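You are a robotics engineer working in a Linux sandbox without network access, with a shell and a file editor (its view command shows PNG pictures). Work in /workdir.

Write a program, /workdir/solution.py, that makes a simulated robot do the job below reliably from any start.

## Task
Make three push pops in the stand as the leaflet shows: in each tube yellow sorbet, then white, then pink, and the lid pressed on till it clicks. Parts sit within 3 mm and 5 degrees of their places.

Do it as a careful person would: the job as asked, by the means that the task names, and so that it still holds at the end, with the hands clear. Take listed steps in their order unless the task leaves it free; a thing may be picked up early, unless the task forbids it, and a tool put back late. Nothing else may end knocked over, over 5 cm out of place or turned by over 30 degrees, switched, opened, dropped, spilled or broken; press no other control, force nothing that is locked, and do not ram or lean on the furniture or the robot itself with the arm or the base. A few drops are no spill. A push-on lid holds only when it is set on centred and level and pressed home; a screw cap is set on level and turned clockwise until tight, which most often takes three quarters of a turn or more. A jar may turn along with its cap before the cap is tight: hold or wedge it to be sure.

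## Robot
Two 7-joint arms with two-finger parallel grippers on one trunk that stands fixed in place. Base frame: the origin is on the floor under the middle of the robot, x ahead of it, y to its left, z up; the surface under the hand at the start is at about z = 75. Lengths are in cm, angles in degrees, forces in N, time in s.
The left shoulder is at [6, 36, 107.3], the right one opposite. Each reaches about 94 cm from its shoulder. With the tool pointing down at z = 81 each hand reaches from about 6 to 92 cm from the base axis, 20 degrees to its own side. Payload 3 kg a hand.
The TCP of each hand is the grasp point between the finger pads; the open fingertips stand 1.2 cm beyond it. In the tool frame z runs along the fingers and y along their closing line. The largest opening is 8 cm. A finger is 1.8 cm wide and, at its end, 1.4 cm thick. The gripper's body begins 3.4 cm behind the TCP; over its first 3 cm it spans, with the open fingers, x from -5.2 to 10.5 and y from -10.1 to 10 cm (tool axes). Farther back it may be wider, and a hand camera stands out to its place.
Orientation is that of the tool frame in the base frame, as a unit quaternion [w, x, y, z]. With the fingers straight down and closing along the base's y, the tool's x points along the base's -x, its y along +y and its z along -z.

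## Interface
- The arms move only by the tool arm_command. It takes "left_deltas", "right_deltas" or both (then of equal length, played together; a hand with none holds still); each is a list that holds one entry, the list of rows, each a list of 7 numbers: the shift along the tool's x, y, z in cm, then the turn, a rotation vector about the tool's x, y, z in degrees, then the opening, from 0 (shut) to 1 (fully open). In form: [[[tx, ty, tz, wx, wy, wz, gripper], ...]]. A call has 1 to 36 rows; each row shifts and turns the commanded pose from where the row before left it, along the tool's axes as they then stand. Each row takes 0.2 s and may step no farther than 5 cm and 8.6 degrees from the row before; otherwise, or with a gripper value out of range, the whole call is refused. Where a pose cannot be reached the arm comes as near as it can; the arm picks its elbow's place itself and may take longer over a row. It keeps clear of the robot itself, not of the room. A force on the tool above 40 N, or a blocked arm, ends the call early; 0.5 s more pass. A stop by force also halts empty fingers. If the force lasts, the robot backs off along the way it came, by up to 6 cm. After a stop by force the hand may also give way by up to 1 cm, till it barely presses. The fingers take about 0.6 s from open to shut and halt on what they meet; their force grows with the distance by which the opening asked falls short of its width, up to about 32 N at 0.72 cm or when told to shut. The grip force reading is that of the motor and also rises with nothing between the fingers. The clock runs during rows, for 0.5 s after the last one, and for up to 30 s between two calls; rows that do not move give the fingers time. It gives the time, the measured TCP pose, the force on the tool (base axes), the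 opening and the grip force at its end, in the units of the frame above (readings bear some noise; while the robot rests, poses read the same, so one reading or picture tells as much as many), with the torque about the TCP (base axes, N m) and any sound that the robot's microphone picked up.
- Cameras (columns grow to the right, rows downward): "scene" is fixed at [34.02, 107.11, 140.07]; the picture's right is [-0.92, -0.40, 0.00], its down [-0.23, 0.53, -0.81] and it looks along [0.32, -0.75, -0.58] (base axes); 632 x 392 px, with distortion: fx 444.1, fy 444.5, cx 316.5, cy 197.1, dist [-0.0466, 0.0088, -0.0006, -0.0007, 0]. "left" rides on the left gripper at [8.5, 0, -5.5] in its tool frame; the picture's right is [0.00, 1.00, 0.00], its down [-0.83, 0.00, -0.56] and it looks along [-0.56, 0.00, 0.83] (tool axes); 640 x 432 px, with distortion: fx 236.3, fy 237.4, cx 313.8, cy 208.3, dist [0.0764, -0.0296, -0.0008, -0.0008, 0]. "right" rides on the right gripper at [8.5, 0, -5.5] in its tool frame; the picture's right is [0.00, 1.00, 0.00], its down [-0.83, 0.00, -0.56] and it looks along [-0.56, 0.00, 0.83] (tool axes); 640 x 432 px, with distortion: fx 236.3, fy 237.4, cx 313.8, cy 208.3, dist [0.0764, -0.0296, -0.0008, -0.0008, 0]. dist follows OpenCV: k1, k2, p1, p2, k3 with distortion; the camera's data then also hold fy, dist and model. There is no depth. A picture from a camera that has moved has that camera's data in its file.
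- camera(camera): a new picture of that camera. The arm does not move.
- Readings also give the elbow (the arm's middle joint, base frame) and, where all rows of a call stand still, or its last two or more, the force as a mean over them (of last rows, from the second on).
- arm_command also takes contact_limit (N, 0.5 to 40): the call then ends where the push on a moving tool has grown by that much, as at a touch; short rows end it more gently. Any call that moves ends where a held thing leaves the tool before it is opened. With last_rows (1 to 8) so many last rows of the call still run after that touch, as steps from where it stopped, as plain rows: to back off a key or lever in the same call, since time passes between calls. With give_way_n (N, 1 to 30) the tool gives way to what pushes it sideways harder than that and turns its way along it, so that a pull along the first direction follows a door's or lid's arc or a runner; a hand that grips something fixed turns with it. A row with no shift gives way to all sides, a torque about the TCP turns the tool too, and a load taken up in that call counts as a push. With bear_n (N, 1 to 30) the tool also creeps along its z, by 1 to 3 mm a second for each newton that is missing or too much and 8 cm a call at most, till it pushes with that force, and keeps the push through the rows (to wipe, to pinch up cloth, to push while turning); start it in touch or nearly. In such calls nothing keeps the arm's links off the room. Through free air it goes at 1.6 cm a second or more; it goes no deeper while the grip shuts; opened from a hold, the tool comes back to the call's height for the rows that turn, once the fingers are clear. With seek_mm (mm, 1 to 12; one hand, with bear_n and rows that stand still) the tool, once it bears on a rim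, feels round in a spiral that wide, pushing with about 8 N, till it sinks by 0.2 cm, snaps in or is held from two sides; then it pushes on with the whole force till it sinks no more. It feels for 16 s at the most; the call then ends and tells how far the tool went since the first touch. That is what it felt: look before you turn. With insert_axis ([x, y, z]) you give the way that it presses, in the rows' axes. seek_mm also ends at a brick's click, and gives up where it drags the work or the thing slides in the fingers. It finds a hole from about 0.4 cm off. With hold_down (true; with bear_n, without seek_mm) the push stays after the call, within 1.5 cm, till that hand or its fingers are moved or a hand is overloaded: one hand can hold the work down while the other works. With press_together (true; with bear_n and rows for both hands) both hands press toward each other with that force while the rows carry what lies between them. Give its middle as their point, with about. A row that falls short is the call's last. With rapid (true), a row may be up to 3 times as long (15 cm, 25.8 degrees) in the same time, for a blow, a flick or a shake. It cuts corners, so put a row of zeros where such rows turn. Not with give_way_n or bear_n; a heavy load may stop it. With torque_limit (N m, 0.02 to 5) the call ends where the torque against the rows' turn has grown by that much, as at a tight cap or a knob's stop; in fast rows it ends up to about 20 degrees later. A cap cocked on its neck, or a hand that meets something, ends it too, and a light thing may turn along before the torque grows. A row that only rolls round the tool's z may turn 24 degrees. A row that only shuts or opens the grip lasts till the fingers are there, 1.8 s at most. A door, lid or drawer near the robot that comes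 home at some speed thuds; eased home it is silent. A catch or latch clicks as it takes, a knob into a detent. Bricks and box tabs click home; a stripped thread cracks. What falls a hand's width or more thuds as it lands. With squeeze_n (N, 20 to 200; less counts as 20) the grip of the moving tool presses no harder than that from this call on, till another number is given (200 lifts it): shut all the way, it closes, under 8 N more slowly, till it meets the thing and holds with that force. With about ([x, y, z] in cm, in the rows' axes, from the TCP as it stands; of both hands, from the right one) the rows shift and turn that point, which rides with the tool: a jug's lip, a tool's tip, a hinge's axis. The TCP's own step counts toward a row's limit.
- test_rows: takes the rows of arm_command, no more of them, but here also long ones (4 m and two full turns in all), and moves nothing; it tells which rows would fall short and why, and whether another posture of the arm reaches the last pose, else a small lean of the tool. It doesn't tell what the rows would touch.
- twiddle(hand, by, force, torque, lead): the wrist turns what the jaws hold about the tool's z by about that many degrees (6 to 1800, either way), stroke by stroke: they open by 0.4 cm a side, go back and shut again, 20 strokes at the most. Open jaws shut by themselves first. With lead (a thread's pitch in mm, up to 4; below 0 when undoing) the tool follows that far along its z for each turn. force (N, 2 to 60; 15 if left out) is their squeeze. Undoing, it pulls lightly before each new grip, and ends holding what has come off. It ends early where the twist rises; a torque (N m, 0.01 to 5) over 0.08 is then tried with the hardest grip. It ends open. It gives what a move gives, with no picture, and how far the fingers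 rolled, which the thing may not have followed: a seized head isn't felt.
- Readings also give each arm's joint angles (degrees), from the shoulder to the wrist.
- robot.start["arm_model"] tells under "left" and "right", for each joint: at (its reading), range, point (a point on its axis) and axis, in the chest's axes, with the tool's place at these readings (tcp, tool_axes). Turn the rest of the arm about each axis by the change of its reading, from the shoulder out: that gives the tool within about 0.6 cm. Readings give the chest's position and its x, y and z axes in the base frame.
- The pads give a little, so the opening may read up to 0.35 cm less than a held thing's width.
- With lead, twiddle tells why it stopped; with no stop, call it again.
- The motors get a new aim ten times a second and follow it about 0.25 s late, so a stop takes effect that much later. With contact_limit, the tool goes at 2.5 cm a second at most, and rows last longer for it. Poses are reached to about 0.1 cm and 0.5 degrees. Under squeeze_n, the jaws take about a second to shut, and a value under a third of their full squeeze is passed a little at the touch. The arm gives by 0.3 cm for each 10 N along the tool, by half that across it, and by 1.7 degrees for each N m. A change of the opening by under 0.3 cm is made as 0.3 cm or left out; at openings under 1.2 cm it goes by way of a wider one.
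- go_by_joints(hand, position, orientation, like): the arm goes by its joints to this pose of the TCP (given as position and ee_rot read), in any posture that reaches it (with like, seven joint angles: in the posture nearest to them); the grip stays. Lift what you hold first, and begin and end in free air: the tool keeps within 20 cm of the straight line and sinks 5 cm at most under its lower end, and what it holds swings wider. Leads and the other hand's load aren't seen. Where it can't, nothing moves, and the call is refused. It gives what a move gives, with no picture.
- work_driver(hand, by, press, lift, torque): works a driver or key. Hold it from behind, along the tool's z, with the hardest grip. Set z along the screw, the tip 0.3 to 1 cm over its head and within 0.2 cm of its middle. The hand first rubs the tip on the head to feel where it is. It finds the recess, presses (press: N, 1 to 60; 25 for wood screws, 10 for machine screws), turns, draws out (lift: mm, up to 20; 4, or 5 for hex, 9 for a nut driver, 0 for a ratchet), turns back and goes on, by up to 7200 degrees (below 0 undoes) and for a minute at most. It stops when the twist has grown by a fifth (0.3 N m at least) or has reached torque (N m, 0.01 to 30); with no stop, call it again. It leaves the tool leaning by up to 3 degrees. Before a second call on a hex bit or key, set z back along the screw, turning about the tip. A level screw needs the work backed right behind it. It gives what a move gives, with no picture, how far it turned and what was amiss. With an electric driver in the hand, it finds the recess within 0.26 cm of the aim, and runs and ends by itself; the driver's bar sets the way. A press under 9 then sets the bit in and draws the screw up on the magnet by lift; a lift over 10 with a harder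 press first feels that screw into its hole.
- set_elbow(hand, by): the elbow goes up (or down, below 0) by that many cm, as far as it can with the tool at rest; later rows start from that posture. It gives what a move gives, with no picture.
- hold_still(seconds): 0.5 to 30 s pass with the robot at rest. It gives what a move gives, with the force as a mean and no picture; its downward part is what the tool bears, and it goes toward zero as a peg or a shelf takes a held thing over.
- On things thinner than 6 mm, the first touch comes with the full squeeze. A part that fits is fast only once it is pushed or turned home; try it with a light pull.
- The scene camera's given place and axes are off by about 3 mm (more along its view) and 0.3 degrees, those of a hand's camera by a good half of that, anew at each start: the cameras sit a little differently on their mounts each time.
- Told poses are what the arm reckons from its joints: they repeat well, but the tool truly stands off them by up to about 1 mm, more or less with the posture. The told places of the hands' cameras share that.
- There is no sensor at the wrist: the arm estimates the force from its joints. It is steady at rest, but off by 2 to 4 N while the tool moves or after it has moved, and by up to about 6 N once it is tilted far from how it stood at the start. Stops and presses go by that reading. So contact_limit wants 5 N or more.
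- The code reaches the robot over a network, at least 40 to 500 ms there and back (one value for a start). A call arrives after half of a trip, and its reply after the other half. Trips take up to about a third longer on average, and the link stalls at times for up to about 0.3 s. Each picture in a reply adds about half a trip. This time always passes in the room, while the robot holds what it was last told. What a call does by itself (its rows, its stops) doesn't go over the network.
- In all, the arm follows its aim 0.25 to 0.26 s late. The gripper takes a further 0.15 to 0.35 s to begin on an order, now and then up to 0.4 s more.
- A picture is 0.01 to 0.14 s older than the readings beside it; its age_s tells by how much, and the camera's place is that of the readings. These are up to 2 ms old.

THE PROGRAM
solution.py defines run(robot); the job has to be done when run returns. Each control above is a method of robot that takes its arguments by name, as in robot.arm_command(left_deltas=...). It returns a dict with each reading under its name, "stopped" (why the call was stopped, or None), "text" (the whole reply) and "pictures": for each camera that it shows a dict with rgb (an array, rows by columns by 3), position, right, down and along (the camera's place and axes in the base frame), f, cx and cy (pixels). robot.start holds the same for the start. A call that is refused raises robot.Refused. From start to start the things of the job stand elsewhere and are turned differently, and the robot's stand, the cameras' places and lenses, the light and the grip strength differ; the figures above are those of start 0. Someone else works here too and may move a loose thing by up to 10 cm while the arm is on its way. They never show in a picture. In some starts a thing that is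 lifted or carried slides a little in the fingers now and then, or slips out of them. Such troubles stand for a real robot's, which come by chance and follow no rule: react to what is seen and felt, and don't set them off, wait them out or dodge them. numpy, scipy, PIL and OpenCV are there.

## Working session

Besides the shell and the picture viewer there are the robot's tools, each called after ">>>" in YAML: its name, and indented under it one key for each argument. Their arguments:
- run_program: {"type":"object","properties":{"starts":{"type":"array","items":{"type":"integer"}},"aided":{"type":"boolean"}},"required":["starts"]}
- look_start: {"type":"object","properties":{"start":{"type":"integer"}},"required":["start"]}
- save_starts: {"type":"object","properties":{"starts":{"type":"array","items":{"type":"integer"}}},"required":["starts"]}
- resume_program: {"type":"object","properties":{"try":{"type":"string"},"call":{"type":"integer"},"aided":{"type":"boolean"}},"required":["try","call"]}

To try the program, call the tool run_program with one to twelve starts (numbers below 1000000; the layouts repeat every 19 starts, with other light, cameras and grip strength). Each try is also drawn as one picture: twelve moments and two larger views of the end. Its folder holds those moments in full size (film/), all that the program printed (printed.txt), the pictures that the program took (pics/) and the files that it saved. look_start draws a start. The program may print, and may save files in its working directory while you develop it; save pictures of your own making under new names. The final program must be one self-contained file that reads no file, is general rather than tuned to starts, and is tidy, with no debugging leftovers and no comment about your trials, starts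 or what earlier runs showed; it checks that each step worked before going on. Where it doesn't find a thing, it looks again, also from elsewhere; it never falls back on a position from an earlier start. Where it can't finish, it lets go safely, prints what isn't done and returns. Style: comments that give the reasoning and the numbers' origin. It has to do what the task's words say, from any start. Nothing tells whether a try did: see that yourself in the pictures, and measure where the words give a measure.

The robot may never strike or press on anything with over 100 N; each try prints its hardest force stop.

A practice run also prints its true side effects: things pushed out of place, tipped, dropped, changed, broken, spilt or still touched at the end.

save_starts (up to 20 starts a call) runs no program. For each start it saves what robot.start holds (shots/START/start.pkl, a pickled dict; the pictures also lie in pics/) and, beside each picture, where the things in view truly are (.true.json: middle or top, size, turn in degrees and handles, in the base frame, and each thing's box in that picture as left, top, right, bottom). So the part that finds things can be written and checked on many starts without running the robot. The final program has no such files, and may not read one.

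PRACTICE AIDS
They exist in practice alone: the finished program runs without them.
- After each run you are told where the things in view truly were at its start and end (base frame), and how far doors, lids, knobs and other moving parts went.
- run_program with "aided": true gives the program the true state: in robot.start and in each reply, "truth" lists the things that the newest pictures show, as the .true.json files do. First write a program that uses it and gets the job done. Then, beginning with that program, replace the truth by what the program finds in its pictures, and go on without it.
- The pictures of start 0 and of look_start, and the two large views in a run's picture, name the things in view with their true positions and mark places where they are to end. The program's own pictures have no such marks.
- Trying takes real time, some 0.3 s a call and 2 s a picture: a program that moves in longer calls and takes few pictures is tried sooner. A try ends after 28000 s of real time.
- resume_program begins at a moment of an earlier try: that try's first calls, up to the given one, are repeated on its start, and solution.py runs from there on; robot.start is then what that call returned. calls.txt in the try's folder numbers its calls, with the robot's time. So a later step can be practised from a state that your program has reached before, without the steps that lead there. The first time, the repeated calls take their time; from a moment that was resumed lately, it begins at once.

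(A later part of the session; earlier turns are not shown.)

```bash
cd /workdir; cat src/p4_job.py
```

```text
# ---------------------------------------------------------------------------------------------
# The job
# ---------------------------------------------------------------------------------------------
YAWS = np.arange(-180, 180, 15)
HOVER = 7.0                           # from this far above a grasp the camera sees a part all round
TUBE_LEAN = -48.0                     # a lying tube is taken like this, so that upright the lean is 42
TUBE_HOLD = CUP - 1.8                 # and this far up its cup, so that the hand clears the other tubes
# Sorbet dents from about 7 N on. A round is 4.1 to 4.2 cm wide, and jaws that aim at 4 cm press it
# with about 2 N. The second aim is for a round that is a little smaller.
SOFT_GRIPS = 4.015, 3.915
ATTEMPTS = 7


def upright_lean(load):
    return bearing([-load.axis[2], -load.axis[0]])


def level_pose(load, origin, yaw, tilt=0.0):
    """The pose that puts a load's origin at a place, its axis upright or tilted ahead by tilt."""
    roll = 0.0 if tilt else np.degrees(np.arctan(-load.axis[1] / load.axis[2]))
    lean = upright_lean(load) - tilt
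    return Pose(origin - attitude(yaw, lean, roll) @ load.origin, yaw, lean, roll)


def laying_pose(load, spot, yaw):
    """The pose that lays a load on the table: a tube on its side, a disc flat. A disc that has swung
    too far for the wrist is set on its edge, so little tilted that it tips flat."""
    if load.kind is TUBE:
        return level_pose(load, at_height(spot, TABLE + TUBE_RADIUS), yaw, 90.0)
    tilt = upright_lean(load) - np.clip(upright_lean(load), -38, 30)
    return level_pose(load, at_height(spot, TABLE + load.kind.radius * heading(abs(tilt))[1]), yaw, tilt)


def grasp_pose(part, yaw, lean, roll=0.0):
    """The pose that brings the pads' middle, 0.5 cm beyond the TCP, onto a part's axis."""
    if part.kind is TUBE:
        yaw += wrap(bearing(part.axis) - yaw)
        return Pose(part.origin + 0.5 * CUP * part.axis - 0.5 * attitude(yaw, lean, roll)[:, 2], yaw, lean, roll)
    # A round is taken by its upper half, so that its lower centimetre is in the tube before the
    # fingertips meet the rim. A lid is taken as low as the table allows.
    tips = part.origin[2] + (0.3 if part.kind is LID else 0.95)
    return Pose(at_height(part.origin - 0.5 * attitude(yaw, lean)[:, 2], tips + fingertip_drop(lean)), yaw, lean)


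class Job:
    def __init__(self, robot):
        self.left, self.right = Arm(robot, "left"), Arm(robot, "right")
        self.troubles = Mishap, robot.Refused
        self.room = Room()
        self.surveys = 0
        self.clicked = set()          # the places whose lids were heard to click

    # ----- getting about

    def start(self, arm, options, opening=None, spare=None):
        """Go to the first pose of the best of some manoeuvres, and return its poses."""
        way, poses = self.room.choose(arm, options, opening or arm.opening, spare)
        arm.go(*way)
        return poses

    def twist(self, arm, position, yaw):
        """A cost: with the camera on the robot's side the last joint is mid-range and glare is least."""
        return abs(wrap(yaw - arm.azimuth(position))) / 6

    def park(self, arm):
        """Go high up before the shoulder. Work near the shoulder swings the elbow out for good, and
        this is the place to undo that."""
        self.start(arm, [(0, [Pose(arm.shoulder + [42, 0, 0], 0.0)])])
        if arm.elbow_out() and not arm.load:
            arm.straighten()

    # ----- looking

    def look(self, arm):
        """A picture with the load left out."""
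        view = arm.look()
        if arm.load:
            arm.carried(arm.pose).hide_in(view)
        return view

    def survey(self):
        """Look over all the table that the left hand reaches, each time from somewhere else."""
        arm, room = self.left, self.room
        dx, dy, yaw = ((0, 0, 0), (4, -9, -20), (-4, 9, 20))[self.surveys % 3]
        self.surveys += 1
        views = []
        for x, y in ((42, 30), (62, 30), (62, -2), (62, -34), (42, -34), (42, -2)):
            place = at_height(arm.shoulder + [x + dx, y + dy, 0], TABLE + 31)
            with suppress(Mishap):    # the other views overlap enough to do without one
                self.start(arm, [(inward, [Pose(place - inward * heading(arm.azimuth(place)), yaw, -10.0)])
                                 for inward in (0, 4, 8, 12)])
            views.append(self.look(arm))
        middle = at_height(arm.shoulder + [52, 0, 0], TABLE)
        stand = find_stand(views, middle, room.fills(), room.stand)
        if not stand:
            raise Mishap("the stand is not in sight")
        if not room.stand and apart(stand.hole(0), arm.shoulder) > apart(stand.hole(2), arm.shoulder):
            stand.yaw += 180          # near its shoulder the arm has the fewest attitudes, so that end comes first
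        room.stand = stand
        room.leaflet = room.leaflet or find_leaflet(views, stand.centre)
        if not arm.mount.any():
            self.calibrate(arm)
        for view in views:
            view.remount(arm.mount)
        plan = Plan(middle, 60, TABLE, 0.5)
        room.bare = plan, bare_table(views, plan)
        room.loose = []
        for kind in KINDS:
            found = [part for view in views for part in find_parts(room.screen(view), kind, view.eye + [8, 0, 0], 32)]
            room.loose += distinct(found)[:3 - sum(kind in pop for pop in room.pops)]

    def calibrate(self, arm):
        """The camera sits some 2 mm off its told place. Views of the empty stand from three sides
        only agree once that is corrected."""
        stand, views = self.room.stand, []
        for twist in (0, -65, 65):
            yaw = arm.azimuth(stand.centre) + twist
            self.start(arm, [(0, [Pose(stand.centre + 14 * UP, yaw)])])
            views.append(arm.look())

        def model(numbers, view):
            view.remount(numbers[3:])
            return stand_outline(at_height(numbers, STAND_TOP), numbers[2], self.room.fills(), view.eye)

        start = np.r_[stand.centre[:2], stand.yaw, np.zeros(6)]
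        numbers, support = fit(views, model, start, start, (1, 1, 2) + (0.2,) * 6, (6, 4, 3, 2, 1.5, 1.5))
        if support < 0.7:
            raise Mishap("the stand is not where it was")
        arm.mount, self.room.stand = numbers[3:], Stand(at_height(numbers, STAND_TOP), numbers[2])

    def sight(self, arm, part):
        """Measure a loose part again from near by."""
        found = measure_part(self.room.screen(arm.look()), part, 1.2)
        if not found:
            raise Mishap(f"the {part.kind.name} is not where it was")
        part.origin, part.axis = found.origin, found.axis

    def sight_load(self, arm):
        """Measure how the load sits in the fingers, and return the picture."""
        view = arm.look()
        kind, load = arm.load.kind, measure_held(view, arm.grasp, arm.read("gripper_width"))
        # Shut jaws tell whether a tube or a lid is there. The light grip on a round tells less.
        core = turned_points(((0.5, 1.2), (ROUND - 0.5, 1.2)), load.origin, load.axis) @ view.tool_axes.T + view.tcp
        if kind in SORBETS and load.support > 0.55 and view.share(kind.colour, core) > 0.8:
            arm.load = load
        elif not arm.holds(kind):
            arm.load = None
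            raise Mishap(f"the {kind.name} has slipped out of the fingers")
        elif kind in SORBETS:
            raise Mishap(f"the {kind.name} sits badly in the fingers")
        else:
            arm.load = load
        return view

    def sight_stand(self, arm):
        """Measure the load and the stand in one picture, so that the camera's errors shift both alike."""
        view = self.sight_load(arm)
        arm.carried(arm.pose).hide_in(view)
        stand = measure_stand(view, self.room.stand, self.room.fills())
        if stand.support < 0.45:
            raise Mishap("the stand is not where it was")
        self.room.stand = stand

    # ----- taking and setting down

    def grasps(self, arm, part):
        """The ways to come down on a part. Leaning the hand adds reach and gets it past the stand."""
        if part.kind is TUBE:
            options = [(abs(lean) + 4 * abs(roll), grasp_pose(part, 0.0, lean, roll))
                       for lean in (0, 10, 20, -10, -20, -30) for roll in (0, 8, -8, 14, -14)]
        else:
            options = [(abs(lean) + self.twist(arm, part.origin, yaw), grasp_pose(part, yaw, lean))
                       for yaw in YAWS for lean in (0, 10, 20, 25, 30, -10, -20, -30, -38)]
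        return [(cost, [grasp.moved(HOVER * UP), grasp]) for cost, grasp in options]

    def take(self, arm, part):
        kind = part.kind
        arm.set_opening(kind.opening)
        _, grasp = self.start(arm, self.grasps(arm, part), spare=part.origin)
        # Look from above and once more just over it, since someone may move it meanwhile.
        for height in (kind.radius + 1.5 if kind is TUBE else 2.5, 0.0):
            self.sight(arm, part)
            grasp = grasp_pose(part, *grasp.angles)
            if height or apart(grasp.position, arm.pose.position) > 0.2:
                arm.go(grasp.moved(height * UP) if height else grasp.at(arm.pose.position[2]), step=2.0)
        if not arm.feel(grasp, 6):
            raise Mishap(f"the fingers met something on the way to the {kind.name}")
        self.close_on(arm, part)
        self.room.loose.remove(part)
        arm.go(grasp.moved(HOVER * UP), step=1.5)
        self.sight_load(arm)

    def close_on(self, arm, part):
        kind = part.kind
        for width in SOFT_GRIPS if kind in SORBETS else [0.0]:
            arm.close_to(width)
            if arm.holds(kind):
                arm.grasp = arm.load = arm.grasped(part)
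                arm.load.origin[1] = arm.load.axis[1] = 0.0  # the jaws centre and align it
                return
            arm.set_opening(kind.opening)  # they only make steps of 0.3 cm or more
        raise Mishap(f"the fingers did not close on the {kind.name}")

    def let_go(self, arm):
        part, arm.load = arm.carried(arm.pose), None
        arm.set_opening(part.kind.opening)
        return part

    def layings(self, arm):
        """The places on bare table, with 5 cm to spare, where the load could be laid: (spot, pose)."""
        plan, radii = self.room.bare
        spots = plan.points[::6, ::6][radii[::6, ::6] > 5.0]
        for spot in spots[self.room.distance(spots + UP) > 5.0]:
            for yaw in arm.azimuth(spot) + np.arange(-90, 91, 30):
                ends = spot + np.outer([-STICK, CUP], heading(yaw))
                if arm.load.kind is not TUBE or self.room.bare_radius(ends).min() > 5.0:
                    yield spot, laying_pose(arm.load, spot, yaw)

    def lay(self, arm, pose):
        """Bring the load down till the table bears it, and let go."""
        arm.go(pose.moved(1.2 * UP), step=2.0)
        arm.feel(pose.moved(-0.1 * UP), 5, step=0.3)
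        return self.let_go(arm)

    def set_down(self, arm):
        """Leave the load on bare table, where the left hand reaches it with ease."""
        options = [(abs(apart(spot, self.left.shoulder) - 55) + self.twist(arm, spot, pose.yaw)
                    + apart(spot, arm.pose.position) / 3, [pose.moved(HOVER * UP), pose])
                   for spot, pose in self.layings(arm)]
        hover, pose = self.start(arm, options, arm.load.kind.opening)
        part = self.lay(arm, pose)
        self.room.loose.append(part)
        arm.go(hover)
        return part

    def fetch(self, kind):
        """Get a part of this kind into the left hand. The right brings one that is out of its reach."""
        arm = self.left
        if not any(part.kind is kind for part in self.room.loose):
            self.survey()
        parts = sorted((part for part in self.room.loose if part.kind is kind),
                       key=lambda part: apart(part.origin, arm.shoulder))
        if not parts:
            raise Mishap(f"no {kind.name} is in sight")
        if arm.elbow_out():
            self.park(arm)
        for part in parts:
            with suppress(Mishap):
                self.room.choose(arm, self.grasps(arm, part), kind.opening, part.origin)
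                break
        else:
            self.park(arm)
            self.take(self.right, parts[0])
            part = self.set_down(self.right)
            self.park(self.right)
        self.take(arm, part)
        if kind is TUBE:
            self.regrasp_tube(arm)

    def regrasp_tube(self, arm):
        """To stand a tube up, the hand has to hold it aslant from the mouth's side, and the rack is
        too far out for that. So lay it on bare table nearer in and swing the hand round it. The jaws
        stay just beside it, so that it cannot roll off."""
        options = []
        for spot, laid in self.layings(arm):
            aslant = Pose(spot + TUBE_HOLD * heading(laid.yaw) + (TUBE_RADIUS + 0.05) * UP, laid.yaw, TUBE_LEAN)
            options.append((apart(spot, arm.pose.position) + self.twist(arm, spot, laid.yaw),
                            [laid.moved(HOVER * UP), laid, aslant, aslant.moved(12 * UP)]))
        *_, aslant, lifted = self.start(arm, options, TUBE.opening)
        axis = heading(aslant.yaw)
        tube = Part(TUBE, at_height(aslant.position - TUBE_HOLD * axis, TABLE + TUBE_RADIUS), axis)
        self.sight_load(arm)
        self.lay(arm, laying_pose(arm.load, tube.origin, aslant.yaw))
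        arm.go(aslant)
        self.close_on(arm, tube)
        arm.go(lifted, step=2.0)
        self.sight_load(arm)

    # ----- putting in

    def line_up(self, arm, index, height):
        """The pose, at the hand's present yaw, that holds the load upright this high over a hole."""
        return level_pose(arm.load, at_height(self.room.stand.hole(index), height), arm.pose.yaw)

    def come_over(self, arm, index, high, low):
        """Bring the load high over a hole, from a side that also allows it to go low, and look at the
        stand. Seen from across the stand, the neighbouring tubes hide nothing."""
        hole, stand_yaw = self.room.stand.hole(index), self.room.stand.yaw
        options = []
        for yaw in stand_yaw + YAWS:
            over, down = (level_pose(arm.load, at_height(hole, z), yaw) for z in (high, low))
            # At the lean of an upright tube the camera would look past the stand.
            looking = replace(over, lean=10.0) if arm.load.kind is TUBE else over
            options.append((abs(wrap(2 * (yaw - stand_yaw) - 180)) / 6 + self.twist(arm, hole, yaw),
                            [looking, over, down]))
        self.start(arm, options, arm.load.kind.opening, spare=hole)
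        self.sight_stand(arm)

    def put_tube(self, arm, index):
        tip_in = STAND_TOP + STICK    # the tube's height when its tip is level with the plate
        high = MOUTH + STICK + 1.5
        self.come_over(arm, index, high, STAND_TOP - 0.4)
        arm.go(self.line_up(arm, index, high))
        if not arm.feel(self.line_up(arm, index, tip_in + 1.0), 8):
            raise Mishap("the stick met something above the stand")
        hole = measure_hole(self.sight_load(arm), self.room.stand.hole(index))
        if hole is None:
            raise Mishap("the hole is not where it was")
        self.room.stand.centre += hole - self.room.stand.hole(index)
        arm.go(self.line_up(arm, index, tip_in + 0.4), step=0.5)
        for limit in (6, 8, 8):       # once the tip is in, a stop may be mere rubbing
            arm.feel(self.line_up(arm, index, STAND_TOP - 0.4), limit)
            height = arm.carried(arm.pose).origin[2]
            if not STAND_TOP + 0.5 < height < tip_in - 1.0:
                break
        if height > STAND_TOP + 0.5:
            arm.go(self.line_up(arm, index, tip_in + 1.0), step=1.5)
            raise Mishap("the stick missed its hole")

    def come_to_mouth(self, arm, index):
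        self.come_over(arm, index, MOUTH + 3.5, MOUTH - 1.1)
        arm.go(self.line_up(arm, index, MOUTH + 0.6), step=1.5)
        self.sight_stand(arm)
        arm.go(self.line_up(arm, index, MOUTH + 0.3), step=0.5)

    def put_round(self, arm, index):
        self.come_to_mouth(arm, index)
        # The fingers do not fit into the tube: they stop 1 mm over the rim, and the round slides down.
        arm.feel(arm.pose.at(MOUTH + 0.1 + fingertip_drop(arm.pose.lean)), 5, step=0.3)
        # The grip is so light that a round which meets the rim just swings or rides up in it.
        self.sight_load(arm)
        part = arm.carried(arm.pose)
        if part.origin[2] > MOUTH - 0.3 or part.axis[2] < np.cos(np.radians(10)):
            raise Mishap("the round did not go into the mouth")

    def put_lid(self, arm, index):
        self.come_to_mouth(arm, index)
        self.press(arm, index, self.line_up(arm, index, LID.seat))
        if index not in self.clicked:
            self.sight_load(arm)
            if arm.carried(arm.pose).origin[2] > MOUTH - 0.3:
                raise Mishap("the lid did not go over the rim")

    def press(self, arm, index, home):
        """A lid clicks at about 20 N. Under 28 N the arm gives by up to 1.6 cm, so the aim lies deeper."""
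        arm.feel(home.moved(-2.0 * UP), 28, step=0.12)
        if "snap" in str(arm.reading.get("heard")):
            self.clicked.add(index)
        arm.go(arm.pose.at(arm.measured()[0][2] + 0.1), step=0.3)

    def press_again(self, arm, index):
        """Press with the shut fingertips on the middle of a lid that lies on its tube."""
        home = at_height(self.room.stand.hole(index), LID.seat + LID.height + FINGERTIP)
        arm.set_opening(0.0)
        options = [(self.twist(arm, home, yaw), [Pose(home + 3 * UP, yaw), Pose(home, yaw)]) for yaw in YAWS]
        over, home = self.start(arm, options, spare=home)
        self.press(arm, index, home)
        arm.go(over)
        arm.set_opening(LID.opening)

    def put(self, arm, index):
        kind = arm.load.kind
        (self.put_tube if kind is TUBE else self.put_lid if kind is LID else self.put_round)(arm, index)
        self.room.pops[index].append(kind)
        self.let_go(arm)
        arm.go(arm.pose.moved(5 * UP), step=2.0)

    def rise(self, kind, index):
        """Look straight down into a tube: how far above its seat the part is, or None if it is not there."""
        arm, hole = self.left, self.room.stand.hole(index)
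        self.start(arm, [(abs(yaw - arm.pose.yaw), [Pose(at_height(hole + 6 * heading(yaw), MOUTH + 8), yaw)])
                         for yaw in arm.pose.yaw + YAWS])
        rise = measure_seated(arm.look(), kind, hole)
        self.room.pops[index] = list(KINDS[:KINDS.index(kind) + (rise is not None)])
        return rise

    def in_place(self, kind, index):
        rise = self.rise(kind, index)
        if kind is LID and rise is not None and rise < 1.5 and index not in self.clicked:
            self.press_again(self.left, index)
            rise = self.rise(kind, index)
        if rise is not None and rise > 0.5:  # heights are measured to about 0.3 cm
            raise Mishap("it is not all the way down")
        return rise is not None

    # ----- the whole job

    def withdraw(self, arm):
        """Straight up is the one way that is free wherever the hand has stopped."""
        arm.go(arm.pose.above(min(arm.pose.position[2] + HOVER, MOUTH + 8)), step=1.5)

    def take_stock(self, keep):
        """Get the hands clear and look at everything anew. A load that is not of the kind to keep is
        laid down, so that the next attempt begins with a fresh grasp."""
        arm = self.left
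        for each in (self.right, arm):
            self.withdraw(each)
            if each.load:
                with suppress(Mishap):
                    self.sight_load(each)
        if self.right.load:
            self.set_down(self.right)
        self.park(self.right)
        self.survey()
        if arm.load and arm.load.kind is not keep:
            self.set_down(arm)

    def add(self, kind, index):
        """Put one part in its place; after a mishap, take stock and try again. True if it is there."""
        arm = self.left
        for attempt in range(ATTEMPTS):
            try:
                if attempt or arm.load or not self.room.loose:
                    self.take_stock(keep=kind if attempt % 2 else None)
                if attempt and not arm.load and self.in_place(kind, index):
                    return True
                if not arm.load:
                    self.fetch(kind)
                self.put(arm, index)
                if self.in_place(kind, index):
                    return True
                raise Mishap("it is not in its place")
            except self.troubles as trouble:
                print(f"{kind.name} for place {index + 1}, attempt {attempt + 1}: {trouble}")
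        return False

    def make_pops(self):
        """Follow the leaflet step by step. A pop that cannot be continued is left as it is."""
        going = [0, 1, 2]
        for kind in KINDS:
            for index in list(going):
                if not self.add(kind, index):
                    going.remove(index)
                    print(f"Not done: pop {index + 1} lacks its {kind.name} and what follows.")

    def clear_hands(self):
        for arm in (self.right, self.left):
            with suppress(*self.troubles):
                self.withdraw(arm)
                if arm.load:
                    self.set_down(arm)
            with suppress(*self.troubles):
                self.park(arm)


def run(robot):
    job = Job(robot)
    job.make_pops()
    job.clear_hands()
```

```bash
cd /workdir; cat src/p2_find.py
```

```text
# ---------------------------------------------------------------------------------------------
# Finding things
# ---------------------------------------------------------------------------------------------
@dataclass(eq=False)
class Part:
    kind: Kind
    origin: np.ndarray
    axis: np.ndarray
    support: float = 1.0              # the share of its outline that was found in the picture

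    def outline(self, eye):
        if self.kind is TUBE:
            return tube_outline(self.origin, self.axis, eye)
        return turned_outline(self.kind.profile, self.origin, self.axis, eye, count=60)

    def points(self):
        return turned_points(self.kind.profile, self.origin, self.axis)

    def hide_in(self, view):
        """Leave it out of a picture, band by band, since a tube is not convex."""
        for band in zip(self.kind.profile, self.kind.profile[1:]):
            view.hide(turned_points(band, self.origin, self.axis))

    def distance(self, points):
        profile = self.kind.profile
        return np.min([cylinder_distance(points, self.origin + h0 * self.axis, self.axis, max(r0, r1), h1 - h0)
                       for (h0, r0), (h1, r1) in zip(profile, profile[1:]) if h1 > h0], axis=0)

    def moved(self, shift, rotation=np.eye(3)):
        """The part turned about the frame's origin and then shifted."""
        return Part(self.kind, rotation @ self.origin + shift, rotation @ self.axis, self.support)


@dataclass(eq=False)
class Stand:
    centre: np.ndarray                # the middle of its top face
    yaw: float
    support: float = 1.0

    def hole(self, index):
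        return self.centre + (index - 1) * HOLE_PITCH * heading(self.yaw)


@dataclass(eq=False)
class Leaflet:
    foot: np.ndarray                  # the middle of its lower edge
    yaw: float                        # the way it leans

    def axes(self):
        """Columns: into its back, along its foot, up its face."""
        return turn(UP, self.yaw) @ turn([0, 1, 0], LEAFLET_LEAN)

    def corners(self):
        half = LEAFLET_WIDTH / 2
        return self.foot + grid((0, -half, 0), (0, half, LEAFLET_HEIGHT), 3).reshape(-1, 3) @ self.axes().T


class Plan:
    """A level square of the room, sampled evenly, so that a shape looks alike all over it."""

    def __init__(self, middle, reach, z, step):
        self.points = grid(at_height(middle, z) - [reach, reach, 0],
                           at_height(middle, z) + [reach, reach, 0], step)[:, :, 0]
        self.step = self.points[1, 0, 0] - self.points[0, 0, 0]

    def mean(self, layer, inside, size, yaw=0.0):
        """Mean of a layer over a shape about each point; inside(along, across) gives the shape."""
        cells = int(size / self.step) + 1
        x, y = np.mgrid[-cells:cells + 1, -cells:cells + 1] * self.step
        cos, sin, _ = heading(yaw)
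        kernel = inside(cos * x + sin * y, cos * y - sin * x).astype(np.float32)
        return cv2.filter2D(layer.astype(np.float32), -1, kernel / kernel.sum())

    def peaks(self, score, least, gap, count):
        """Cells of the highest scores, at least a gap apart."""
        score, found = score.copy(), []
        while len(found) < count and score.max() > least:
            found.append(np.unravel_index(score.argmax(), score.shape))
            score[np.linalg.norm(self.points - self.points[found[-1]], axis=-1) < gap] = -np.inf
        return found


def distinct(parts):
    """Of several sightings of one part, keep the best. A tube goes by the middle of its stick,
    which is also shared by a sighting that has the cup at the wrong end."""
    def mark(part):
        return part.origin + part.axis * part.kind.profile[0][0] / 2

    kept = []
    for part in sorted(parts, key=lambda p: -p.support):
        if all(apart(mark(part), mark(other)) > 3 for other in kept):
            kept.append(part)
    return kept


def measure_disc(view, kind, place, reach):
    """Fit a disc that lies flat within reach of a place; None if there is no such disc. The tray and
    the camera's own error each leave its height open by some 2 mm."""
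    def model(numbers, _):
        return Part(kind, numbers, UP).outline(view.eye)

    origin = at_height(place, kind.rests_at)
    shifts = np.concatenate([level_shifts(view, origin, reach) + rise * UP for rise in (-0.4, -0.2, 0, 0.2, 0.4)])
    start = origin + best_shift(view, model(origin, view), shifts)[0]
    found, support = fit([view], model, start, at_height(start, origin[2]), (2, 2, 0.2))
    face = disc_points(found + kind.height * UP, UP, kind.radius - 0.5)
    if support < 0.5 or view.share(kind.colour, face) < 0.7 or abs(found[2] - origin[2]) > 0.8:
        return None
    return Part(kind, at_height(found, max(found[2], TABLE)), UP, support)


def find_discs(view, kind, middle, reach):
    """The discs of one kind that lie flat within reach of a place."""
    plan = Plan(middle, reach + 4, kind.rests_at + kind.height, 0.25)
    pixels = view.project(plan.points)
    seen, hue = view.sees(pixels), view.shows(kind.colour, pixels)

    def face(layer):
        return plan.mean(layer, lambda x, y: np.hypot(x, y) < kind.radius - 0.3, 3)

    def ring(layer):
        def inside(x, y):
            return np.abs(np.hypot(x, y) - kind.radius - 0.6) < 0.35
        return plan.mean(layer * seen, inside, 4) / np.maximum(plan.mean(seen, inside, 4), 0.1)

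    # A coloured disc stands out by its hue, a white one by being about a third brighter.
    layer, least = (view.read(view.shade, pixels), 0.08) if kind.colour == "white" else (hue, 0.4)
    score = np.where(face(hue) > 0.85, face(layer) - ring(layer), 0)
    found = [measure_disc(view, kind, plan.points[cell], 0.8) for cell in plan.peaks(score, least, 3.5, 12)]
    return distinct(d for d in found if d and apart(d.origin, middle) < reach)


def align_stand(view, stand, fills, reach, swing, **edges):
    """The place within reach, and the turn within swing, that lay the stand's outline best on edges."""
    shifts, tries = level_shifts(view, stand.centre, reach), []
    for yaw in stand.yaw + np.arange(-swing, swing + 0.1, min(swing / 8, 1.0)):
        shift, merit = best_shift(view, stand_outline(stand.centre, yaw, fills, view.eye, **edges), shifts)
        tries.append(Stand(stand.centre + shift, yaw, merit))
    return max(tries, key=lambda s: s.support)


def measure_stand(view, stand, fills):
    """Fit the stand within 1 cm of a place. Its long edges also match when it has been moved along
    them, so its support is that of its long or its short edges, whichever is less."""
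    def model(numbers, _):
        return stand_outline(at_height(numbers, STAND_TOP), numbers[2], fills, view.eye)

    stand = align_stand(view, stand, fills, 1.0, 3.0)
    start = (stand.centre[0], stand.centre[1], stand.yaw)
    (*centre, yaw), _ = fit([view], model, start, start, (1, 1, 3), (1.5, 1.5))
    outline = stand_outline(at_height(centre, STAND_TOP), yaw, fills, view.eye, least_face=0.0)
    long = np.abs(outline[1] @ heading(yaw)) > 0.7
    support = min(best_shift(view, only(edges, outline), np.zeros((1, 3)))[1] for edges in (long, ~long))
    return Stand(at_height(centre, STAND_TOP), yaw, support)


def find_stand(views, middle, fills, last):
    """Search for the stand as two wooden patches, its base and its plate, that lie one over the other
    in all views. Then settle it on its edges. It looks alike from both ends, so its turn is counted
    from where it was last seen, and the holes keep their numbers."""
    yaws = (last.yaw if last else 0.0) + np.arange(-90, 90, 5)
    scores = 0
    for length, width, level in STAND_BOXES[[0, 3], 1]:
        plan = Plan(middle, 45, STAND_TOP + level, 0.5)
        pixels = [view.project(plan.points) for view in views]
        seen = sum(view.sees(p) for view, p in zip(views, pixels))
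        wood = sum(view.shows("wood", p) | view.shows("yellow", p) for view, p in zip(views, pixels))
        wood = wood / np.maximum(seen, 2)
        scores += np.array([plan.mean(wood, lambda x, y: (np.abs(x) < length) & (np.abs(y) < width), 13, yaw)
                            for yaw in yaws]) / 2
    guesses = [Stand(plan.points[cell], yaws[scores[:, cell[0], cell[1]].argmax()])
               for cell in plan.peaks(scores.max(0), 0.25, 5, 3)]
    found = []
    for guess in guesses + ([last] if last else []):
        view = max(views, key=lambda v: v.sees(v.project(disc_points(guess.centre, UP, 12))).sum()
                   - np.linalg.norm(v.eye - guess.centre) / 10)
        found.append(measure_stand(view, align_stand(view, guess, fills, 3.5, 16.0, least_face=0.0), fills))
    best = max(found, key=lambda s: s.support, default=None)
    return best if best and best.support > 0.55 else None


def measure_hole(view, centre):
    """Fit an empty hole of the stand within 1.5 cm of a place; None if no dark hole is there."""
    def model(numbers, _):
        return turned_outline(((0.0, HOLE_RADIUS),), at_height(numbers, STAND_TOP), UP, view.eye, count=30)

    start = centre + best_shift(view, model(centre, view), level_shifts(view, centre, 1.5))[0]
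    numbers, support = fit([view], model, start[:2], start[:2], (1, 1))
    found = at_height(numbers, STAND_TOP)
    inside, around = (np.median(view.read(view.shade, view.project(found + radius * spokes(UP, 12))))
                      for radius in (0.5 * HOLE_RADIUS, 1.7 * HOLE_RADIUS))
    return found if support > 0.6 and inside < around - 0.3 else None


def stick_shows(view, origin, axis):
    """Of a stick's length in sight, the share that is grey and brighter than what lies to both sides."""
    core = origin - np.linspace(1.5, STICK - 0.6, 14)[:, None] * axis
    aside = 0.85 * unit(np.cross(axis, view.eye - core))
    middle, left, right = (view.read(view.shade, view.project(core + side * aside)) for side in (0, 1, -1))
    pixels = view.project(core)
    bright = (middle > np.maximum(left, right) + 0.04) & view.shows("white", pixels)
    return bright.sum() / max(view.sees(pixels).sum(), 5)


def measure_tube(view, tube, reach):
    """Fit a tube that lies level near the given place; None if there is no such tube."""
    def model(numbers, _):
        return tube_outline(numbers[:3], heading(numbers[3]), view.eye)

    across = np.cross(UP, tube.axis)
    shifts = level_shifts(view, tube.origin, reach)
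    shifts = shifts[np.abs(shifts @ across) < 0.7]
    tries = []
    for yaw in bearing(tube.axis) + np.arange(-6, 6.1, 1.5):
        origin = tube.origin + (heading(yaw) - tube.axis) * STICK / 2  # turned about the stick's middle
        shift, merit = best_shift(view, tube_outline(origin, heading(yaw), view.eye), shifts)
        tries.append((merit, np.append(origin + shift, yaw)))
    start = max(tries, key=lambda t: t[0])[1]
    prior = np.append(at_height(start, TUBE.rests_at), start[3])
    numbers, support = fit([view], model, start, prior, (2, 2, 0.4, 10))
    found = Part(TUBE, numbers[:3], heading(numbers[3]), support)
    # A stick alone does not tell at which end the cup is.
    cup_in_sight = view.sees(view.project(turned_points(((0.0, 2.0), (2.0, 2.0)), found.origin, found.axis))).mean() > 0.9
    return found if support > 0.45 and cup_in_sight and stick_shows(view, found.origin, found.axis) > 0.7 else None


def find_tubes(view, middle, reach):
    """The lying tubes whose cups begin within reach of a place. The white stick gives them away."""
    plan = Plan(middle, reach + STICK + 2, TUBE.rests_at, 0.2)
    pixels = view.project(plan.points)
    shade, grey = view.read(view.shade, pixels), view.shows("white", pixels)
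    yaws = np.arange(0, 180, 7.5)
    scores = []
    for yaw in yaws:
        def strip(layer, side):
            return plan.mean(layer, lambda x, y: (np.abs(x) < 2.2) & (np.abs(y - side) < 0.25), 3, yaw)
        ridge = strip(shade, 0) - np.maximum(strip(shade, 0.95), strip(shade, -0.95))
        scores.append(ridge * (strip(grey, 0) > 0.95))
    scores = np.array(scores)
    found = []
    for cell in plan.peaks(scores.max(0), 0.08, 3.5, 12):
        yaw = yaws[scores[:, cell[0], cell[1]].argmax()]
        for axis in (heading(yaw), -heading(yaw)):
            found.append(measure_tube(view, Part(TUBE, plan.points[cell] + axis * STICK / 2, axis), 2.0))
    return [t for t in distinct(filter(None, found)) if apart(t.origin, middle) < reach]


def find_parts(view, kind, middle, reach):
    return find_tubes(view, middle, reach) if kind is TUBE else find_discs(view, kind, middle, reach)


def measure_part(view, part, reach):
    return measure_tube(view, part, reach) if part.kind is TUBE else measure_disc(view, part.kind, part.origin, reach)


def measure_held(view, grasp, width):
    """Fit a part between jaws of that width; grasp is the part as it was taken, in the tool frame.
    Flat pads let it slide along them and swing about their closing line, but hardly twist."""
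    kind, eye, jaws = grasp.kind, (view.eye - view.tcp) @ view.tool_axes, np.array([0.0, 1.0, 0.0])
    # A round is squashed to the jaws' width plus what the pads give; unheeded, that reads as distance.
    squash = min((width + 0.08) / (2 * kind.radius), 1.0) if kind in SORBETS else 1.0

    def slid(numbers):
        return grasp.moved(numbers[:3], turn(jaws, numbers[3]) @ turn(np.cross(jaws, grasp.axis), numbers[4]))

    def model(numbers, _):
        points, tangents, visible = slid(numbers).outline(eye)
        return view.tcp + points * [1, numbers[5], 1] @ view.tool_axes.T, tangents @ view.tool_axes.T, visible

    def settle(shifts, swing, twist, spread):
        numbers = np.array([0, 0, 0, swing, twist, squash])
        numbers[:3] = best_shift(view, model(numbers, view), shifts @ view.tool_axes.T)[0] @ view.tool_axes
        numbers, support = fit([view], model, numbers, numbers, spread)
        return replace(slid(numbers), support=support)

    # One picture hardly tells a shift along its rays from a swing, so the fit keeps near the grasp,
    # and a real slide has to explain the picture clearly better.
    twists = (-3.0, -1.5, 0.0, 1.5, 3.0) if kind is TUBE else (0.0,)
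    kept = max((settle(np.zeros((1, 3)), 0.0, twist, (0.2, 0.2, 0.03, 0.5, 1.0, 0.01)) for twist in twists),
               key=lambda part: part.support)
    if kept.support > 0.85:
        return kept
    shifts = grid((-1.5, 0, -1.5), (1.5, 0, 1.5), 0.08).reshape(-1, 3)
    tries = [(-0.1 - 0.002 * abs(swing), settle(shifts, swing, 0.0, (0.3, 0.2, 0.3, 3.0, 1.0, 0.01)))
             for swing in np.arange(-60, 61, 5)]
    return max([(0.0, kept), *tries], key=lambda t: t[0] + t[1].support)[1]


def measure_seated(view, kind, hole):
    """Seen down a hole's axis: how far above its seat a part is, or None if it is not on top there.
    The height shows in how large it looks."""
    def model(numbers, _):
        return Part(kind, numbers, UP).outline(view.eye)

    seat = at_height(hole, kind.seat)
    top = seat + UP * (PISTON_TOP if kind is TUBE else kind.height)
    if view.share(kind.colour, disc_points(top, UP, 1.5)) < 0.6:
        return None
    shifts = grid((-0.3, -0.3, -0.5), (0.3, 0.3, MOUTH - seat[2]), 0.1).reshape(-1, 3)
    start = seat + best_shift(view, model(seat, view), shifts)[0]
    found, support = fit([view], model, start, start, (0.2, 0.2, 0.5))
    return found[2] - seat[2] if support > 0.5 else np.inf


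def find_leaflet(views, middle):
    """The leaflet's foot is a long step from the grey table up to white paper, facing the robot."""
    plan = Plan(middle, 45, TABLE, 0.5)
    steps, counts = 0, 0
    for view in views:
        before, behind = (view.project(plan.points + [dx, 0, 0]) for dx in (-0.5, 0.5))
        seen = view.sees(before) & view.sees(behind)
        step = np.clip(view.read(view.shade, behind) - view.read(view.shade, before), -0.15, 0.15)
        steps += step * (view.shows("white", before) & view.shows("white", behind))
        counts += seen
    steps /= np.maximum(counts, 1)
    yaws = np.arange(-20, 20.1, 1)
    scores = np.array([plan.mean(steps, lambda x, y: (np.abs(x) < 0.5) & (np.abs(y) < LEAFLET_WIDTH / 2), 22, yaw)
                       for yaw in yaws])
    scores *= (plan.points[..., 0] > middle[0]) & (np.abs(plan.points[..., 1] - middle[1]) < 20)
    for cell in plan.peaks(scores.max(0), 0.06, 1, 1):
        return Leaflet(plan.points[cell], yaws[scores[:, cell[0], cell[1]].argmax()])
    return None


def bare_table(views, plan):
    """For each point of a plan, the radius of plain table round it: grey and without edges in
    at least one view, which sees past whatever hides it in the others."""
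    bare = np.zeros(plan.points.shape[:2], bool)
    for view in views:
        pixels = view.project(plan.points)
        shade = ndimage.gaussian_filter(view.read(view.shade, pixels), 0.7)
        slope = np.hypot(*np.gradient(shade, plan.step))
        bare |= ndimage.binary_erosion(view.shows("white", pixels) & (slope < 0.06))
    return ndimage.distance_transform_edt(np.pad(bare, 1))[1:-1, 1:-1] * plan.step
```

```bash
cd /workdir; cat src/p1_view.py; cat dev/debug.py
```

```text
# ---------------------------------------------------------------------------------------------
# Pictures
# ---------------------------------------------------------------------------------------------
class View:
    """One picture of a hand camera, with the geometry that is needed to measure in it."""

    HAND_ROW = 398                    # the gripper's body fills the picture below this row

    def __init__(self, picture, tcp, tool_axes, opening, mount):
        self.picture, self.tcp, self.tool_axes = picture, tcp, tool_axes
        self.remount(mount)
        self.rgb = cv2.GaussianBlur(picture["rgb"].astype(np.float32), (0, 0), 0.7)
        logs = np.log(self.rgb + 8)   # the offset keeps grain in dark spots from reading as hue
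        self.shade = logs[..., 1]
        hue = logs[..., [0, 2]] - logs[..., [1]]
        grey = (np.linalg.norm(hue, axis=-1) < 0.3) & (self.rgb[..., 1] > 50)
        self.hue = hue - (np.median(hue[grey], axis=0) if grey.any() else 0)
        self.hue = np.ascontiguousarray(self.hue, np.float32)
        self.open = np.ones(self.shade.shape, np.uint8)
        self.open[self.HAND_ROW:] = 0
        self.open[:3], self.open[:, :3], self.open[:, -3:] = 0, 0, 0
        for piece in finger_pieces(opening):
            self.hide(tcp + piece @ tool_axes.T)

    def remount(self, mount):
        """Correct the camera's told place by a shift and a turn, both along its own axes."""
        told = np.array([self.picture[key] for key in ("right", "down", "along")], float)
        self.eye = np.array(self.picture["position"]) + mount[:3] @ told
        self.axes = turn(mount[3:], 1.0) @ told

    def project(self, points):
        """Pixels of points, by OpenCV's lens model. What is far outside the view goes to -1000."""
        lens = self.picture
        k1, k2, p1, p2, k3 = lens["dist"]
        local = (points - self.eye) @ self.axes.T
        depth = np.maximum(local[..., 2], 1e-6)
        x, y = local[..., 0] / depth, local[..., 1] / depth
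        r2 = x * x + y * y
        scale = 1 + r2 * (k1 + r2 * (k2 + r2 * k3))
        u = (x * scale + 2 * p1 * x * y + p2 * (r2 + 2 * x * x)) * lens["f"] + lens["cx"]
        v = (y * scale + p1 * (r2 + 2 * y * y) + 2 * p2 * x * y) * lens["fy"] + lens["cy"]
        return np.where((r2 < 2.6)[..., None], np.stack([u, v], -1), -1000.0)

    def hide(self, points):
        """Leave out the part of the picture that a convex thing with these corners covers."""
        pixels = self.project(points)
        pixels = pixels[pixels[:, 0] > -1000]
        if len(pixels) > 2:
            hull = cv2.convexHull(np.round(pixels).astype(np.int32))
            cv2.fillConvexPoly(self.open, hull, 0)
            cv2.polylines(self.open, [hull], True, 0, 5)

    @staticmethod
    def read(image, pixels, blend=cv2.INTER_LINEAR):
        """Values of an image at an array of pixels with one or two leading axes."""
        if pixels.size == 0:
            return np.zeros(pixels.shape[:-1] + image.shape[2:], image.dtype)
        sheet = pixels.reshape(len(pixels), -1, 2).astype(np.float32)
        return cv2.remap(image, sheet, None, blend).reshape(pixels.shape[:-1] + image.shape[2:])

    def sees(self, pixels):
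        return self.read(self.open, pixels, cv2.INTER_NEAREST) > 0

    def shows(self, colour, pixels, gain=1.0):
        """Where the hue, times a gain, is nearer to this colour's than to any other."""
        gaps = np.linalg.norm(gain * self.read(self.hue, pixels)[..., None, :] - list(HUES.values()), axis=-1)
        return (gaps.argmin(-1) == list(HUES).index(colour)) & self.sees(pixels)

    def share(self, colour, points):
        """The share of those points in sight that show the colour, even if glare has paled it to a
        quarter; 0 if most are out of sight."""
        pixels = self.project(points)
        seen, shown = self.sees(pixels), self.shows(colour, pixels, 1.0 if colour == "white" else 2.2)
        return shown.sum() / seen.sum() if seen.mean() > 0.4 else 0.0

    def normals(self, points, tangents):
        pixels = self.project(points)
        along = unit(self.project(points + 0.01 * tangents) - pixels)
        return pixels, along[..., ::-1] * [1, -1]

    def contrast(self, pixels, normals):
        """Change of colour across a would-be edge, in grey levels a pixel."""
        step = self.read(self.rgb, pixels + 0.75 * normals) - self.read(self.rgb, pixels - 0.75 * normals)
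        return np.linalg.norm(step, axis=-1) / (1.5 * np.sqrt(3))

    def nearest_edges(self, pixels, normals, reach):
        """For each pixel: how far along its normal the likeliest edge lies, and how sure that is."""
        offsets = np.arange(-reach - 0.5, reach + 0.6, 0.5)
        across = normals[:, None]
        profile = self.contrast(pixels[:, None] + offsets[:, None] * across, across)
        before, middle, after = profile[:, :-2], profile[:, 1:-1], profile[:, 2:]
        peaks = middle * ((middle >= before) & (middle > after))
        best = (peaks * np.exp(-0.5 * (offsets[1:-1] / reach) ** 2)).argmax(1)
        pick = np.arange(len(best)), best
        bend = np.minimum(before[pick] - 2 * middle[pick] + after[pick], -1e-6)
        between = np.clip(0.5 * (before[pick] - after[pick]) / bend, -0.5, 0.5)
        return offsets[1:-1][best] + 0.5 * between, sureness(peaks[pick])


def sureness(contrast):
    """0 to 1. Grain gives about 1 grey level a pixel, the faintest true edges about 3."""
    return contrast ** 2 / (contrast ** 2 + 9.0)


# ---------------------------------------------------------------------------------------------
# Outlines: the edges of a thing as (points, tangents, which of them the camera can see)
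# ---------------------------------------------------------------------------------------------
def join(parts):
    return tuple(np.concatenate(column) for column in zip(*parts))


def only(condition, outline):
    return outline[0], outline[1], outline[2] & condition


def line(a, b, count, visible=True):
    points = a + np.linspace(0.08, 0.92, count)[:, None] * (b - a)
    return points, np.tile(unit(b - a), (count, 1)), np.full(count, visible)


def spokes(axis, count):
    """Unit vectors evenly round an axis."""
    first = unit(np.cross(axis, [0.6, 0.0, 0.8] if abs(axis[2]) < 0.5 else [1.0, 0.0, 0.0]))
    angles = np.linspace(0, 2 * np.pi, count, endpoint=False)[:, None]
    return np.cos(angles) * first + np.sin(angles) * np.cross(axis, first)


def disc_points(centre, axis, radius):
    rings = [centre + share * radius * spokes(axis, 16) for share in (0.3, 0.65, 1.0)]
    return np.concatenate(rings)


def turned_points(profile, origin, axis):
    return np.concatenate([origin + h * axis + r * spokes(axis, 20) for h, r in profile])


def turned_outline(profile, origin, axis, eye, count=40):
    """The silhouette of a convex turned shape: its circles where they part a face that is turned to
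    the eye from one that is not, and the two flanks of its straight parts."""
    out = spokes(axis, count)
    bands = list(zip(profile, profile[1:]))
    faces = [-axis] + [(h1 - h0) * out + (r0 - r1) * axis for (h0, r0), (h1, r1) in bands] + [axis]
    parts = []
    for i, (h, r) in enumerate(profile):
        points = origin + h * axis + r * out
        facing = [((eye - points) * face).sum(-1) > 0 for face in faces[i:i + 2]]
        parts.append((points, np.cross(axis, out), facing[0] != facing[1]))
    toward = eye - origin - ((eye - origin) @ axis) * axis
    for (h0, r0), (h1, r1) in bands:
        if r0 == r1:
            cos = min(r0 / np.linalg.norm(toward), 1.0)
            for sin in np.sqrt(1 - cos * cos) * np.array([1, -1]):
                flank = origin + r0 * (cos * unit(toward) + sin * np.cross(axis, unit(toward)))
                parts.append(line(flank + h0 * axis, flank + h1 * axis, int(3 * (h1 - h0)) + 1, cos < 1))
    return join(parts)


def tube_outline(origin, axis, eye):
    points, tangents, visible = turned_outline(STICK_PROFILE, origin, axis, eye, count=10)
    # The cup's white floor hides the stick's root from the mouth's side.
    rise, root = (eye - origin) @ axis, (points - origin) @ axis
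    crossing = points + (eye - points) * (root / np.minimum(root - rise, -1e-6))[:, None]
    visible &= (rise < 0) | (np.linalg.norm(crossing - origin, axis=-1) > TUBE_RADIUS + 0.1)
    mouth = turned_outline(CUP_PROFILE[1:], origin, axis, eye, count=32)
    # From the mouth's side the flanks are faint, and the piston hides the far half of the floor's rim.
    piston = turned_outline(((PISTON_TOP, PISTON_RADIUS),), origin, axis, eye)
    floor = turned_outline(CUP_PROFILE[:1], origin, axis, eye)
    near = ((eye - floor[0]) * (floor[0] - origin)).sum(-1) > 0
    cup = turned_outline(CUP_PROFILE, origin, axis, eye, count=1)
    return join([(points, tangents, visible), mouth, only(rise > 0, piston),
                 only(near | (rise <= 0), floor), only(rise <= 0, cup)])


def stand_edges():
    """Edges of the stand's base and plate in its own frame: points, tangents, and for each point
    the two faces that meet there, as their outward normals times their widths."""
    parts = []
    for box in STAND_BOXES[[0, 3]]:
        ends, size = corners(*box), box[1] - box[0]
        for a, b in combinations(ends, 2):
            if (a != b).sum() == 1:
                points, tangents, _ = line(a, b, int(np.linalg.norm(b - a) / 0.7) + 1)
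                level = np.flatnonzero(a == b)
                faces = np.diag(np.sign(a - box.mean(0)))[level] * size[level[::-1], None]
                parts.append((points, tangents, np.tile(faces, (len(points), 1, 1))))
    return join(parts)


STAND_EDGES = stand_edges()


def stand_outline(centre, yaw, fills, eye, least_face=0.02):
    """The stand's silhouette and its empty holes. fills tells how high the view is blocked over
    each hole. The two edges of a face that looks under 5 pixels (0.02 rad) wide are easily
    confused, so they are left out."""
    axes = turn(UP, yaw)
    eye = (eye - centre) @ axes
    points, tangents, faces = STAND_EDGES
    rays = np.where(np.abs(eye - points) < 1e-9, 1e-9, eye - points)
    widths = (faces * rays[:, None]).sum(-1) / (rays * rays).sum(-1, keepdims=True)
    visible = (widths.max(1) > least_face) & (widths.min(1) < 0)
    for low, high in STAND_BOXES:     # slab test against the slightly shrunk box
        a, b = (low + 0.02 - points) / rays, (high - 0.02 - points) / rays
        enter, leave = np.minimum(a, b).max(1), np.maximum(a, b).min(1)
        visible &= (enter > leave) | (leave < 0)
    holes = np.outer([-1, 0, 1], [HOLE_PITCH, 0, 0])
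    for hole, fill in zip(holes, fills):
        for h in np.arange(fill, 0, -1.0):
            crossing = points + rays * ((h - points[:, 2]) / rays[:, 2])[:, None]
            visible &= np.linalg.norm((crossing - hole)[:, :2], axis=-1) > TUBE_RADIUS + 0.3
    rims = [only(fill == 0, turned_outline(((0.0, HOLE_RADIUS),), hole, UP, eye, count=20))
            for hole, fill in zip(holes, fills)]
    points, tangents, visible = join([(points, tangents, visible), *rims])
    return centre + points @ axes.T, tangents @ axes.T, visible


# ---------------------------------------------------------------------------------------------
# Fitting outlines to pictures
# ---------------------------------------------------------------------------------------------
def best_shift(view, outline, shifts):
    """Of some shifts of an outline, the one that lays it best on edges, and how well (0 to 1)."""
    points, tangents, visible = outline
    pixels, normals = view.normals(points[visible], tangents[visible])
    if view.sees(pixels).sum() < 6:
        return np.zeros(3), 0.0
    pixels = view.project(points[visible] + shifts[:, None])
    seen = view.sees(pixels)
    merit = (sureness(view.contrast(pixels, normals)) * seen).sum(1)
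    merit /= np.maximum(seen.sum(1), 0.7 * seen.sum(1).max())
    return shifts[merit.argmax()], merit.max()


def level_shifts(view, point, reach):
    """Level shifts within reach, about 1.5 pixels apart as seen at that point."""
    step = max(1.5 * np.linalg.norm(point - view.eye) / view.picture["f"], reach / 25)
    return grid((-reach, -reach, 0), (reach, reach, 0), step).reshape(-1, 3)


def fit(views, model, start, prior, spread, reaches=(3.0, 2.0, 1.5, 1.5)):
    """Adjust a model's numbers till its outline lies on the edges in the pictures.

    model(numbers, view) gives the outline. Each number is drawn to its prior, within about its
    spread. Returns the numbers and the share of the outline in sight that found an edge.
    """
    numbers, prior, spread = (np.array(v, float) for v in (start, prior, spread))
    support = 0.0
    for reach in reaches:
        slopes, gaps, weights = [], [], []
        for view in views:
            nudged = [view.project(model(numbers + 1e-3 * nudge, view)[0]) for nudge in np.eye(len(numbers))]
            points, tangents, visible = model(numbers, view)
            pixels, normals = view.normals(points, tangents)
            use = visible & view.sees(pixels)
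            gap, weight = view.nearest_edges(pixels[use], normals[use], reach)
            slopes.append((((np.array(nudged) - pixels) * normals).sum(-1).T / 1e-3)[use])
            gaps.append(gap)
            weights.append(weight)
        slopes, gaps, weights = (np.concatenate(v) for v in (slopes, gaps, weights))
        if len(gaps) < 12:
            return numbers, 0.0
        step = np.zeros(len(numbers))
        for _ in range(4):            # least squares in which stray edges count ever less
            trust = weights / (1 + ((gaps - slopes @ step) / (0.35 * reach)) ** 2)
            step = np.linalg.solve((slopes.T * trust) @ slopes + np.diag(spread ** -2.0),
                                   (slopes.T * trust) @ gaps + (prior - numbers) / spread ** 2)
        numbers = numbers + step
        support = float(np.mean(weights * (np.abs(gaps - slopes @ step) < 1.0)))
    return numbers, support




# ------------------------------- development only -------------------------------
import pickle as _pk, sys as _sys, time as _time
np.set_printoptions(precision=2, suppress=True, linewidth=200)
_LOG = open("log.txt", "w"); _VIEWS = []; _ST = {}
_print = print
def _log(*a): _print("%6.1f" % _ST.get("t", 0), *a, file=_LOG, flush=True)
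def print(*a, **k): _log("PRINT", *a); _print(*a, **k)
def _who(n=3):
    f = _sys._getframe(2); out = []
    while f and len(out) < n:
        if not f.f_code.co_name.startswith(("_", "<")): out.append(f.f_code.co_name)
        f = f.f_back
    return "<".join(out)
_KEY = {"tube": "pop tube", "yellow sorbet": "passion", "white sorbet": "coconut", "pink sorbet": "raspberry", "lid": "lid"}
def _truth_err(part):
    T = [t for t in _ST.get("truth") or [] if _KEY[part.kind.name] in t["name"]]
    if not T: return ""
    c = part.origin + part.axis * (part.kind.profile[0][0] + part.kind.height) / 2
    t = min(T, key=lambda t: np.linalg.norm(t["centre"] - c))
    return "err %s tilt %s" % (c - t["centre"], t["tilt"])
_look0 = Arm.look
def _look(self):
    r = self.robot.camera(camera=self.side); _ST["truth"] = r.get("truth")
    v = View(r["pictures"][self.side], *self.measured(), self.read("gripper_width"), self.mount)
    room = _ST["job"].room
    _VIEWS.append(dict(pic={k: x for k, x in v.picture.items() if k != "rgb"}, tcp=v.tcp, axes=v.tool_axes, opening=self.read("gripper_width"), mount=self.mount.copy(),
                       who=_who(), truth=r.get("truth"), side=self.side, t=_ST.get("t"), pops=[[k.name for k in p] for p in room.pops],
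                       stand=room.stand and (room.stand.centre, room.stand.yaw), load=self.load and (self.load.kind.name, self.load.origin, self.load.axis), grasp=self.load and (self.grasp.origin, self.grasp.axis), force=self.read('grip_force')))
    _pk.dump(_VIEWS, open("views.pkl", "wb"))
    _log("LOOK", len(_VIEWS) - 1, _who(), v.tcp, "yaw %.0f lean %.0f" % (self.pose.yaw, self.pose.lean), "j", *np.round(self.read("joint angles")).astype(int)); _ST["view"] = v
    return v
Arm.look = _look
_play0 = Arm.play
def _play(self, way, **o):
    r = _play0(self, way, **o); _ST["t"] = self.reading["time"]
    if r or o or len(way) == 1 or self.reading.get("heard"):
        _log("  play", _who(), len(way), self.read("position"), "F", self.read("ft_force"), "w", self.read("gripper_width"), self.read("grip_force"), (r or "")[:60], self.reading.get("heard") or "")
    return r
Arm.play = _play
_can0 = Arm.can
def _can(self, poses):
    r = _can0(self, poses)
    if not r:
        way = between([self.pose, *poses], 30, 30)
        t = self.robot.test_rows(**self.rows(way))["text"] if len(way) <= 36 else "too long"
        _log("  cannot", _who(4), poses[-1].position, poses[-1].angles, len(way), t[t.find("short"):][:170], self.read("joint angles"))
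    return r
Arm.can = _can
_mh0 = measure_held
def measure_held(view, load, w):
    r = _mh0(view, load, w); _log("   held", r.kind.name, r.origin, "ax %.1f" % bearing([-r.axis[2], -r.axis[0]]), "d", r.origin - load.origin, "s %.2f" % r.support, _truth_err(r.moved(view.tcp, view.tool_axes))); return r
_ms0 = measure_stand
def measure_stand(view, stand, filled):
    r = _ms0(view, stand, filled); T = [t for t in _ST.get("truth") or [] if "stand" in t["name"]]
    _log("   stand", r.centre[:2], "%.1f s %.2f" % (r.yaw, r.support), T and ("err", (r.centre - T[0]["centre"])[:2])); return r
_mo0 = measure_hole
def measure_hole(view, centre):
    r = _mo0(view, centre); T = [t for t in _ST.get("truth") or [] if "stand" in t["name"]]
    _log("   hole", r, r is not None and ("d", (r - centre)[:2], T and min(((r - T[0]["centre"] - k * HOLE_PITCH * heading(T[0]["yaw"]))[:2] for k in (-1, 0, 1)), key=np.linalg.norm))); return r
_se0 = measure_seated
def measure_seated(view, kind, hole):
    r = _se0(view, kind, hole); _log("   seated", kind.name, r and round(r, 2), _truth_err(Part(kind, at_height(hole, kind.seat), UP))); return r
_str0 = Arm.straighten
def _str(self):
    j = self.read("joint angles"); _str0(self); _ST["t"] = self.reading["time"]; _log("  straighten", j, "->", self.read("joint angles"), self.read("position"), self.reading["stopped"])
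Arm.straighten = _str
_sight0 = Job.sight
def _sight(self, arm, part):
    o = part.origin.copy(); _sight0(self, arm, part); _log("   sight", part.kind.name, part.origin, "d", part.origin - o, "s %.2f" % part.support, _truth_err(part))
Job.sight = _sight
_survey0 = Job.survey
def _survey(self):
    _survey0(self); _log("SURVEY", self.room.stand, self.room.leaflet, "mount", self.left.mount)
    for p in self.room.loose: _log("    ", p.kind.name, p.origin, "s %.2f" % p.support)
    _pk.dump(self.room.bare[1], open("bare%d.pkl" % self.surveys, "wb"))
Job.survey = _survey
_add0 = Job.add
def _add(self, kind, index):
    _log("=== ADD", kind.name, index); return _add0(self, kind, index)
Job.add = _add
_init0 = Job.__init__
def _init(self, robot):
    _init0(self, robot); _ST["job"] = self
Job.__init__ = _init
_run0 = run
def run(robot):
    try: _run0(robot)
    except Exception:
        import traceback; print(traceback.format_exc()[-900:])
    print("cpu %.0f pics %d" % (_time.process_time(), len(_VIEWS)))
```

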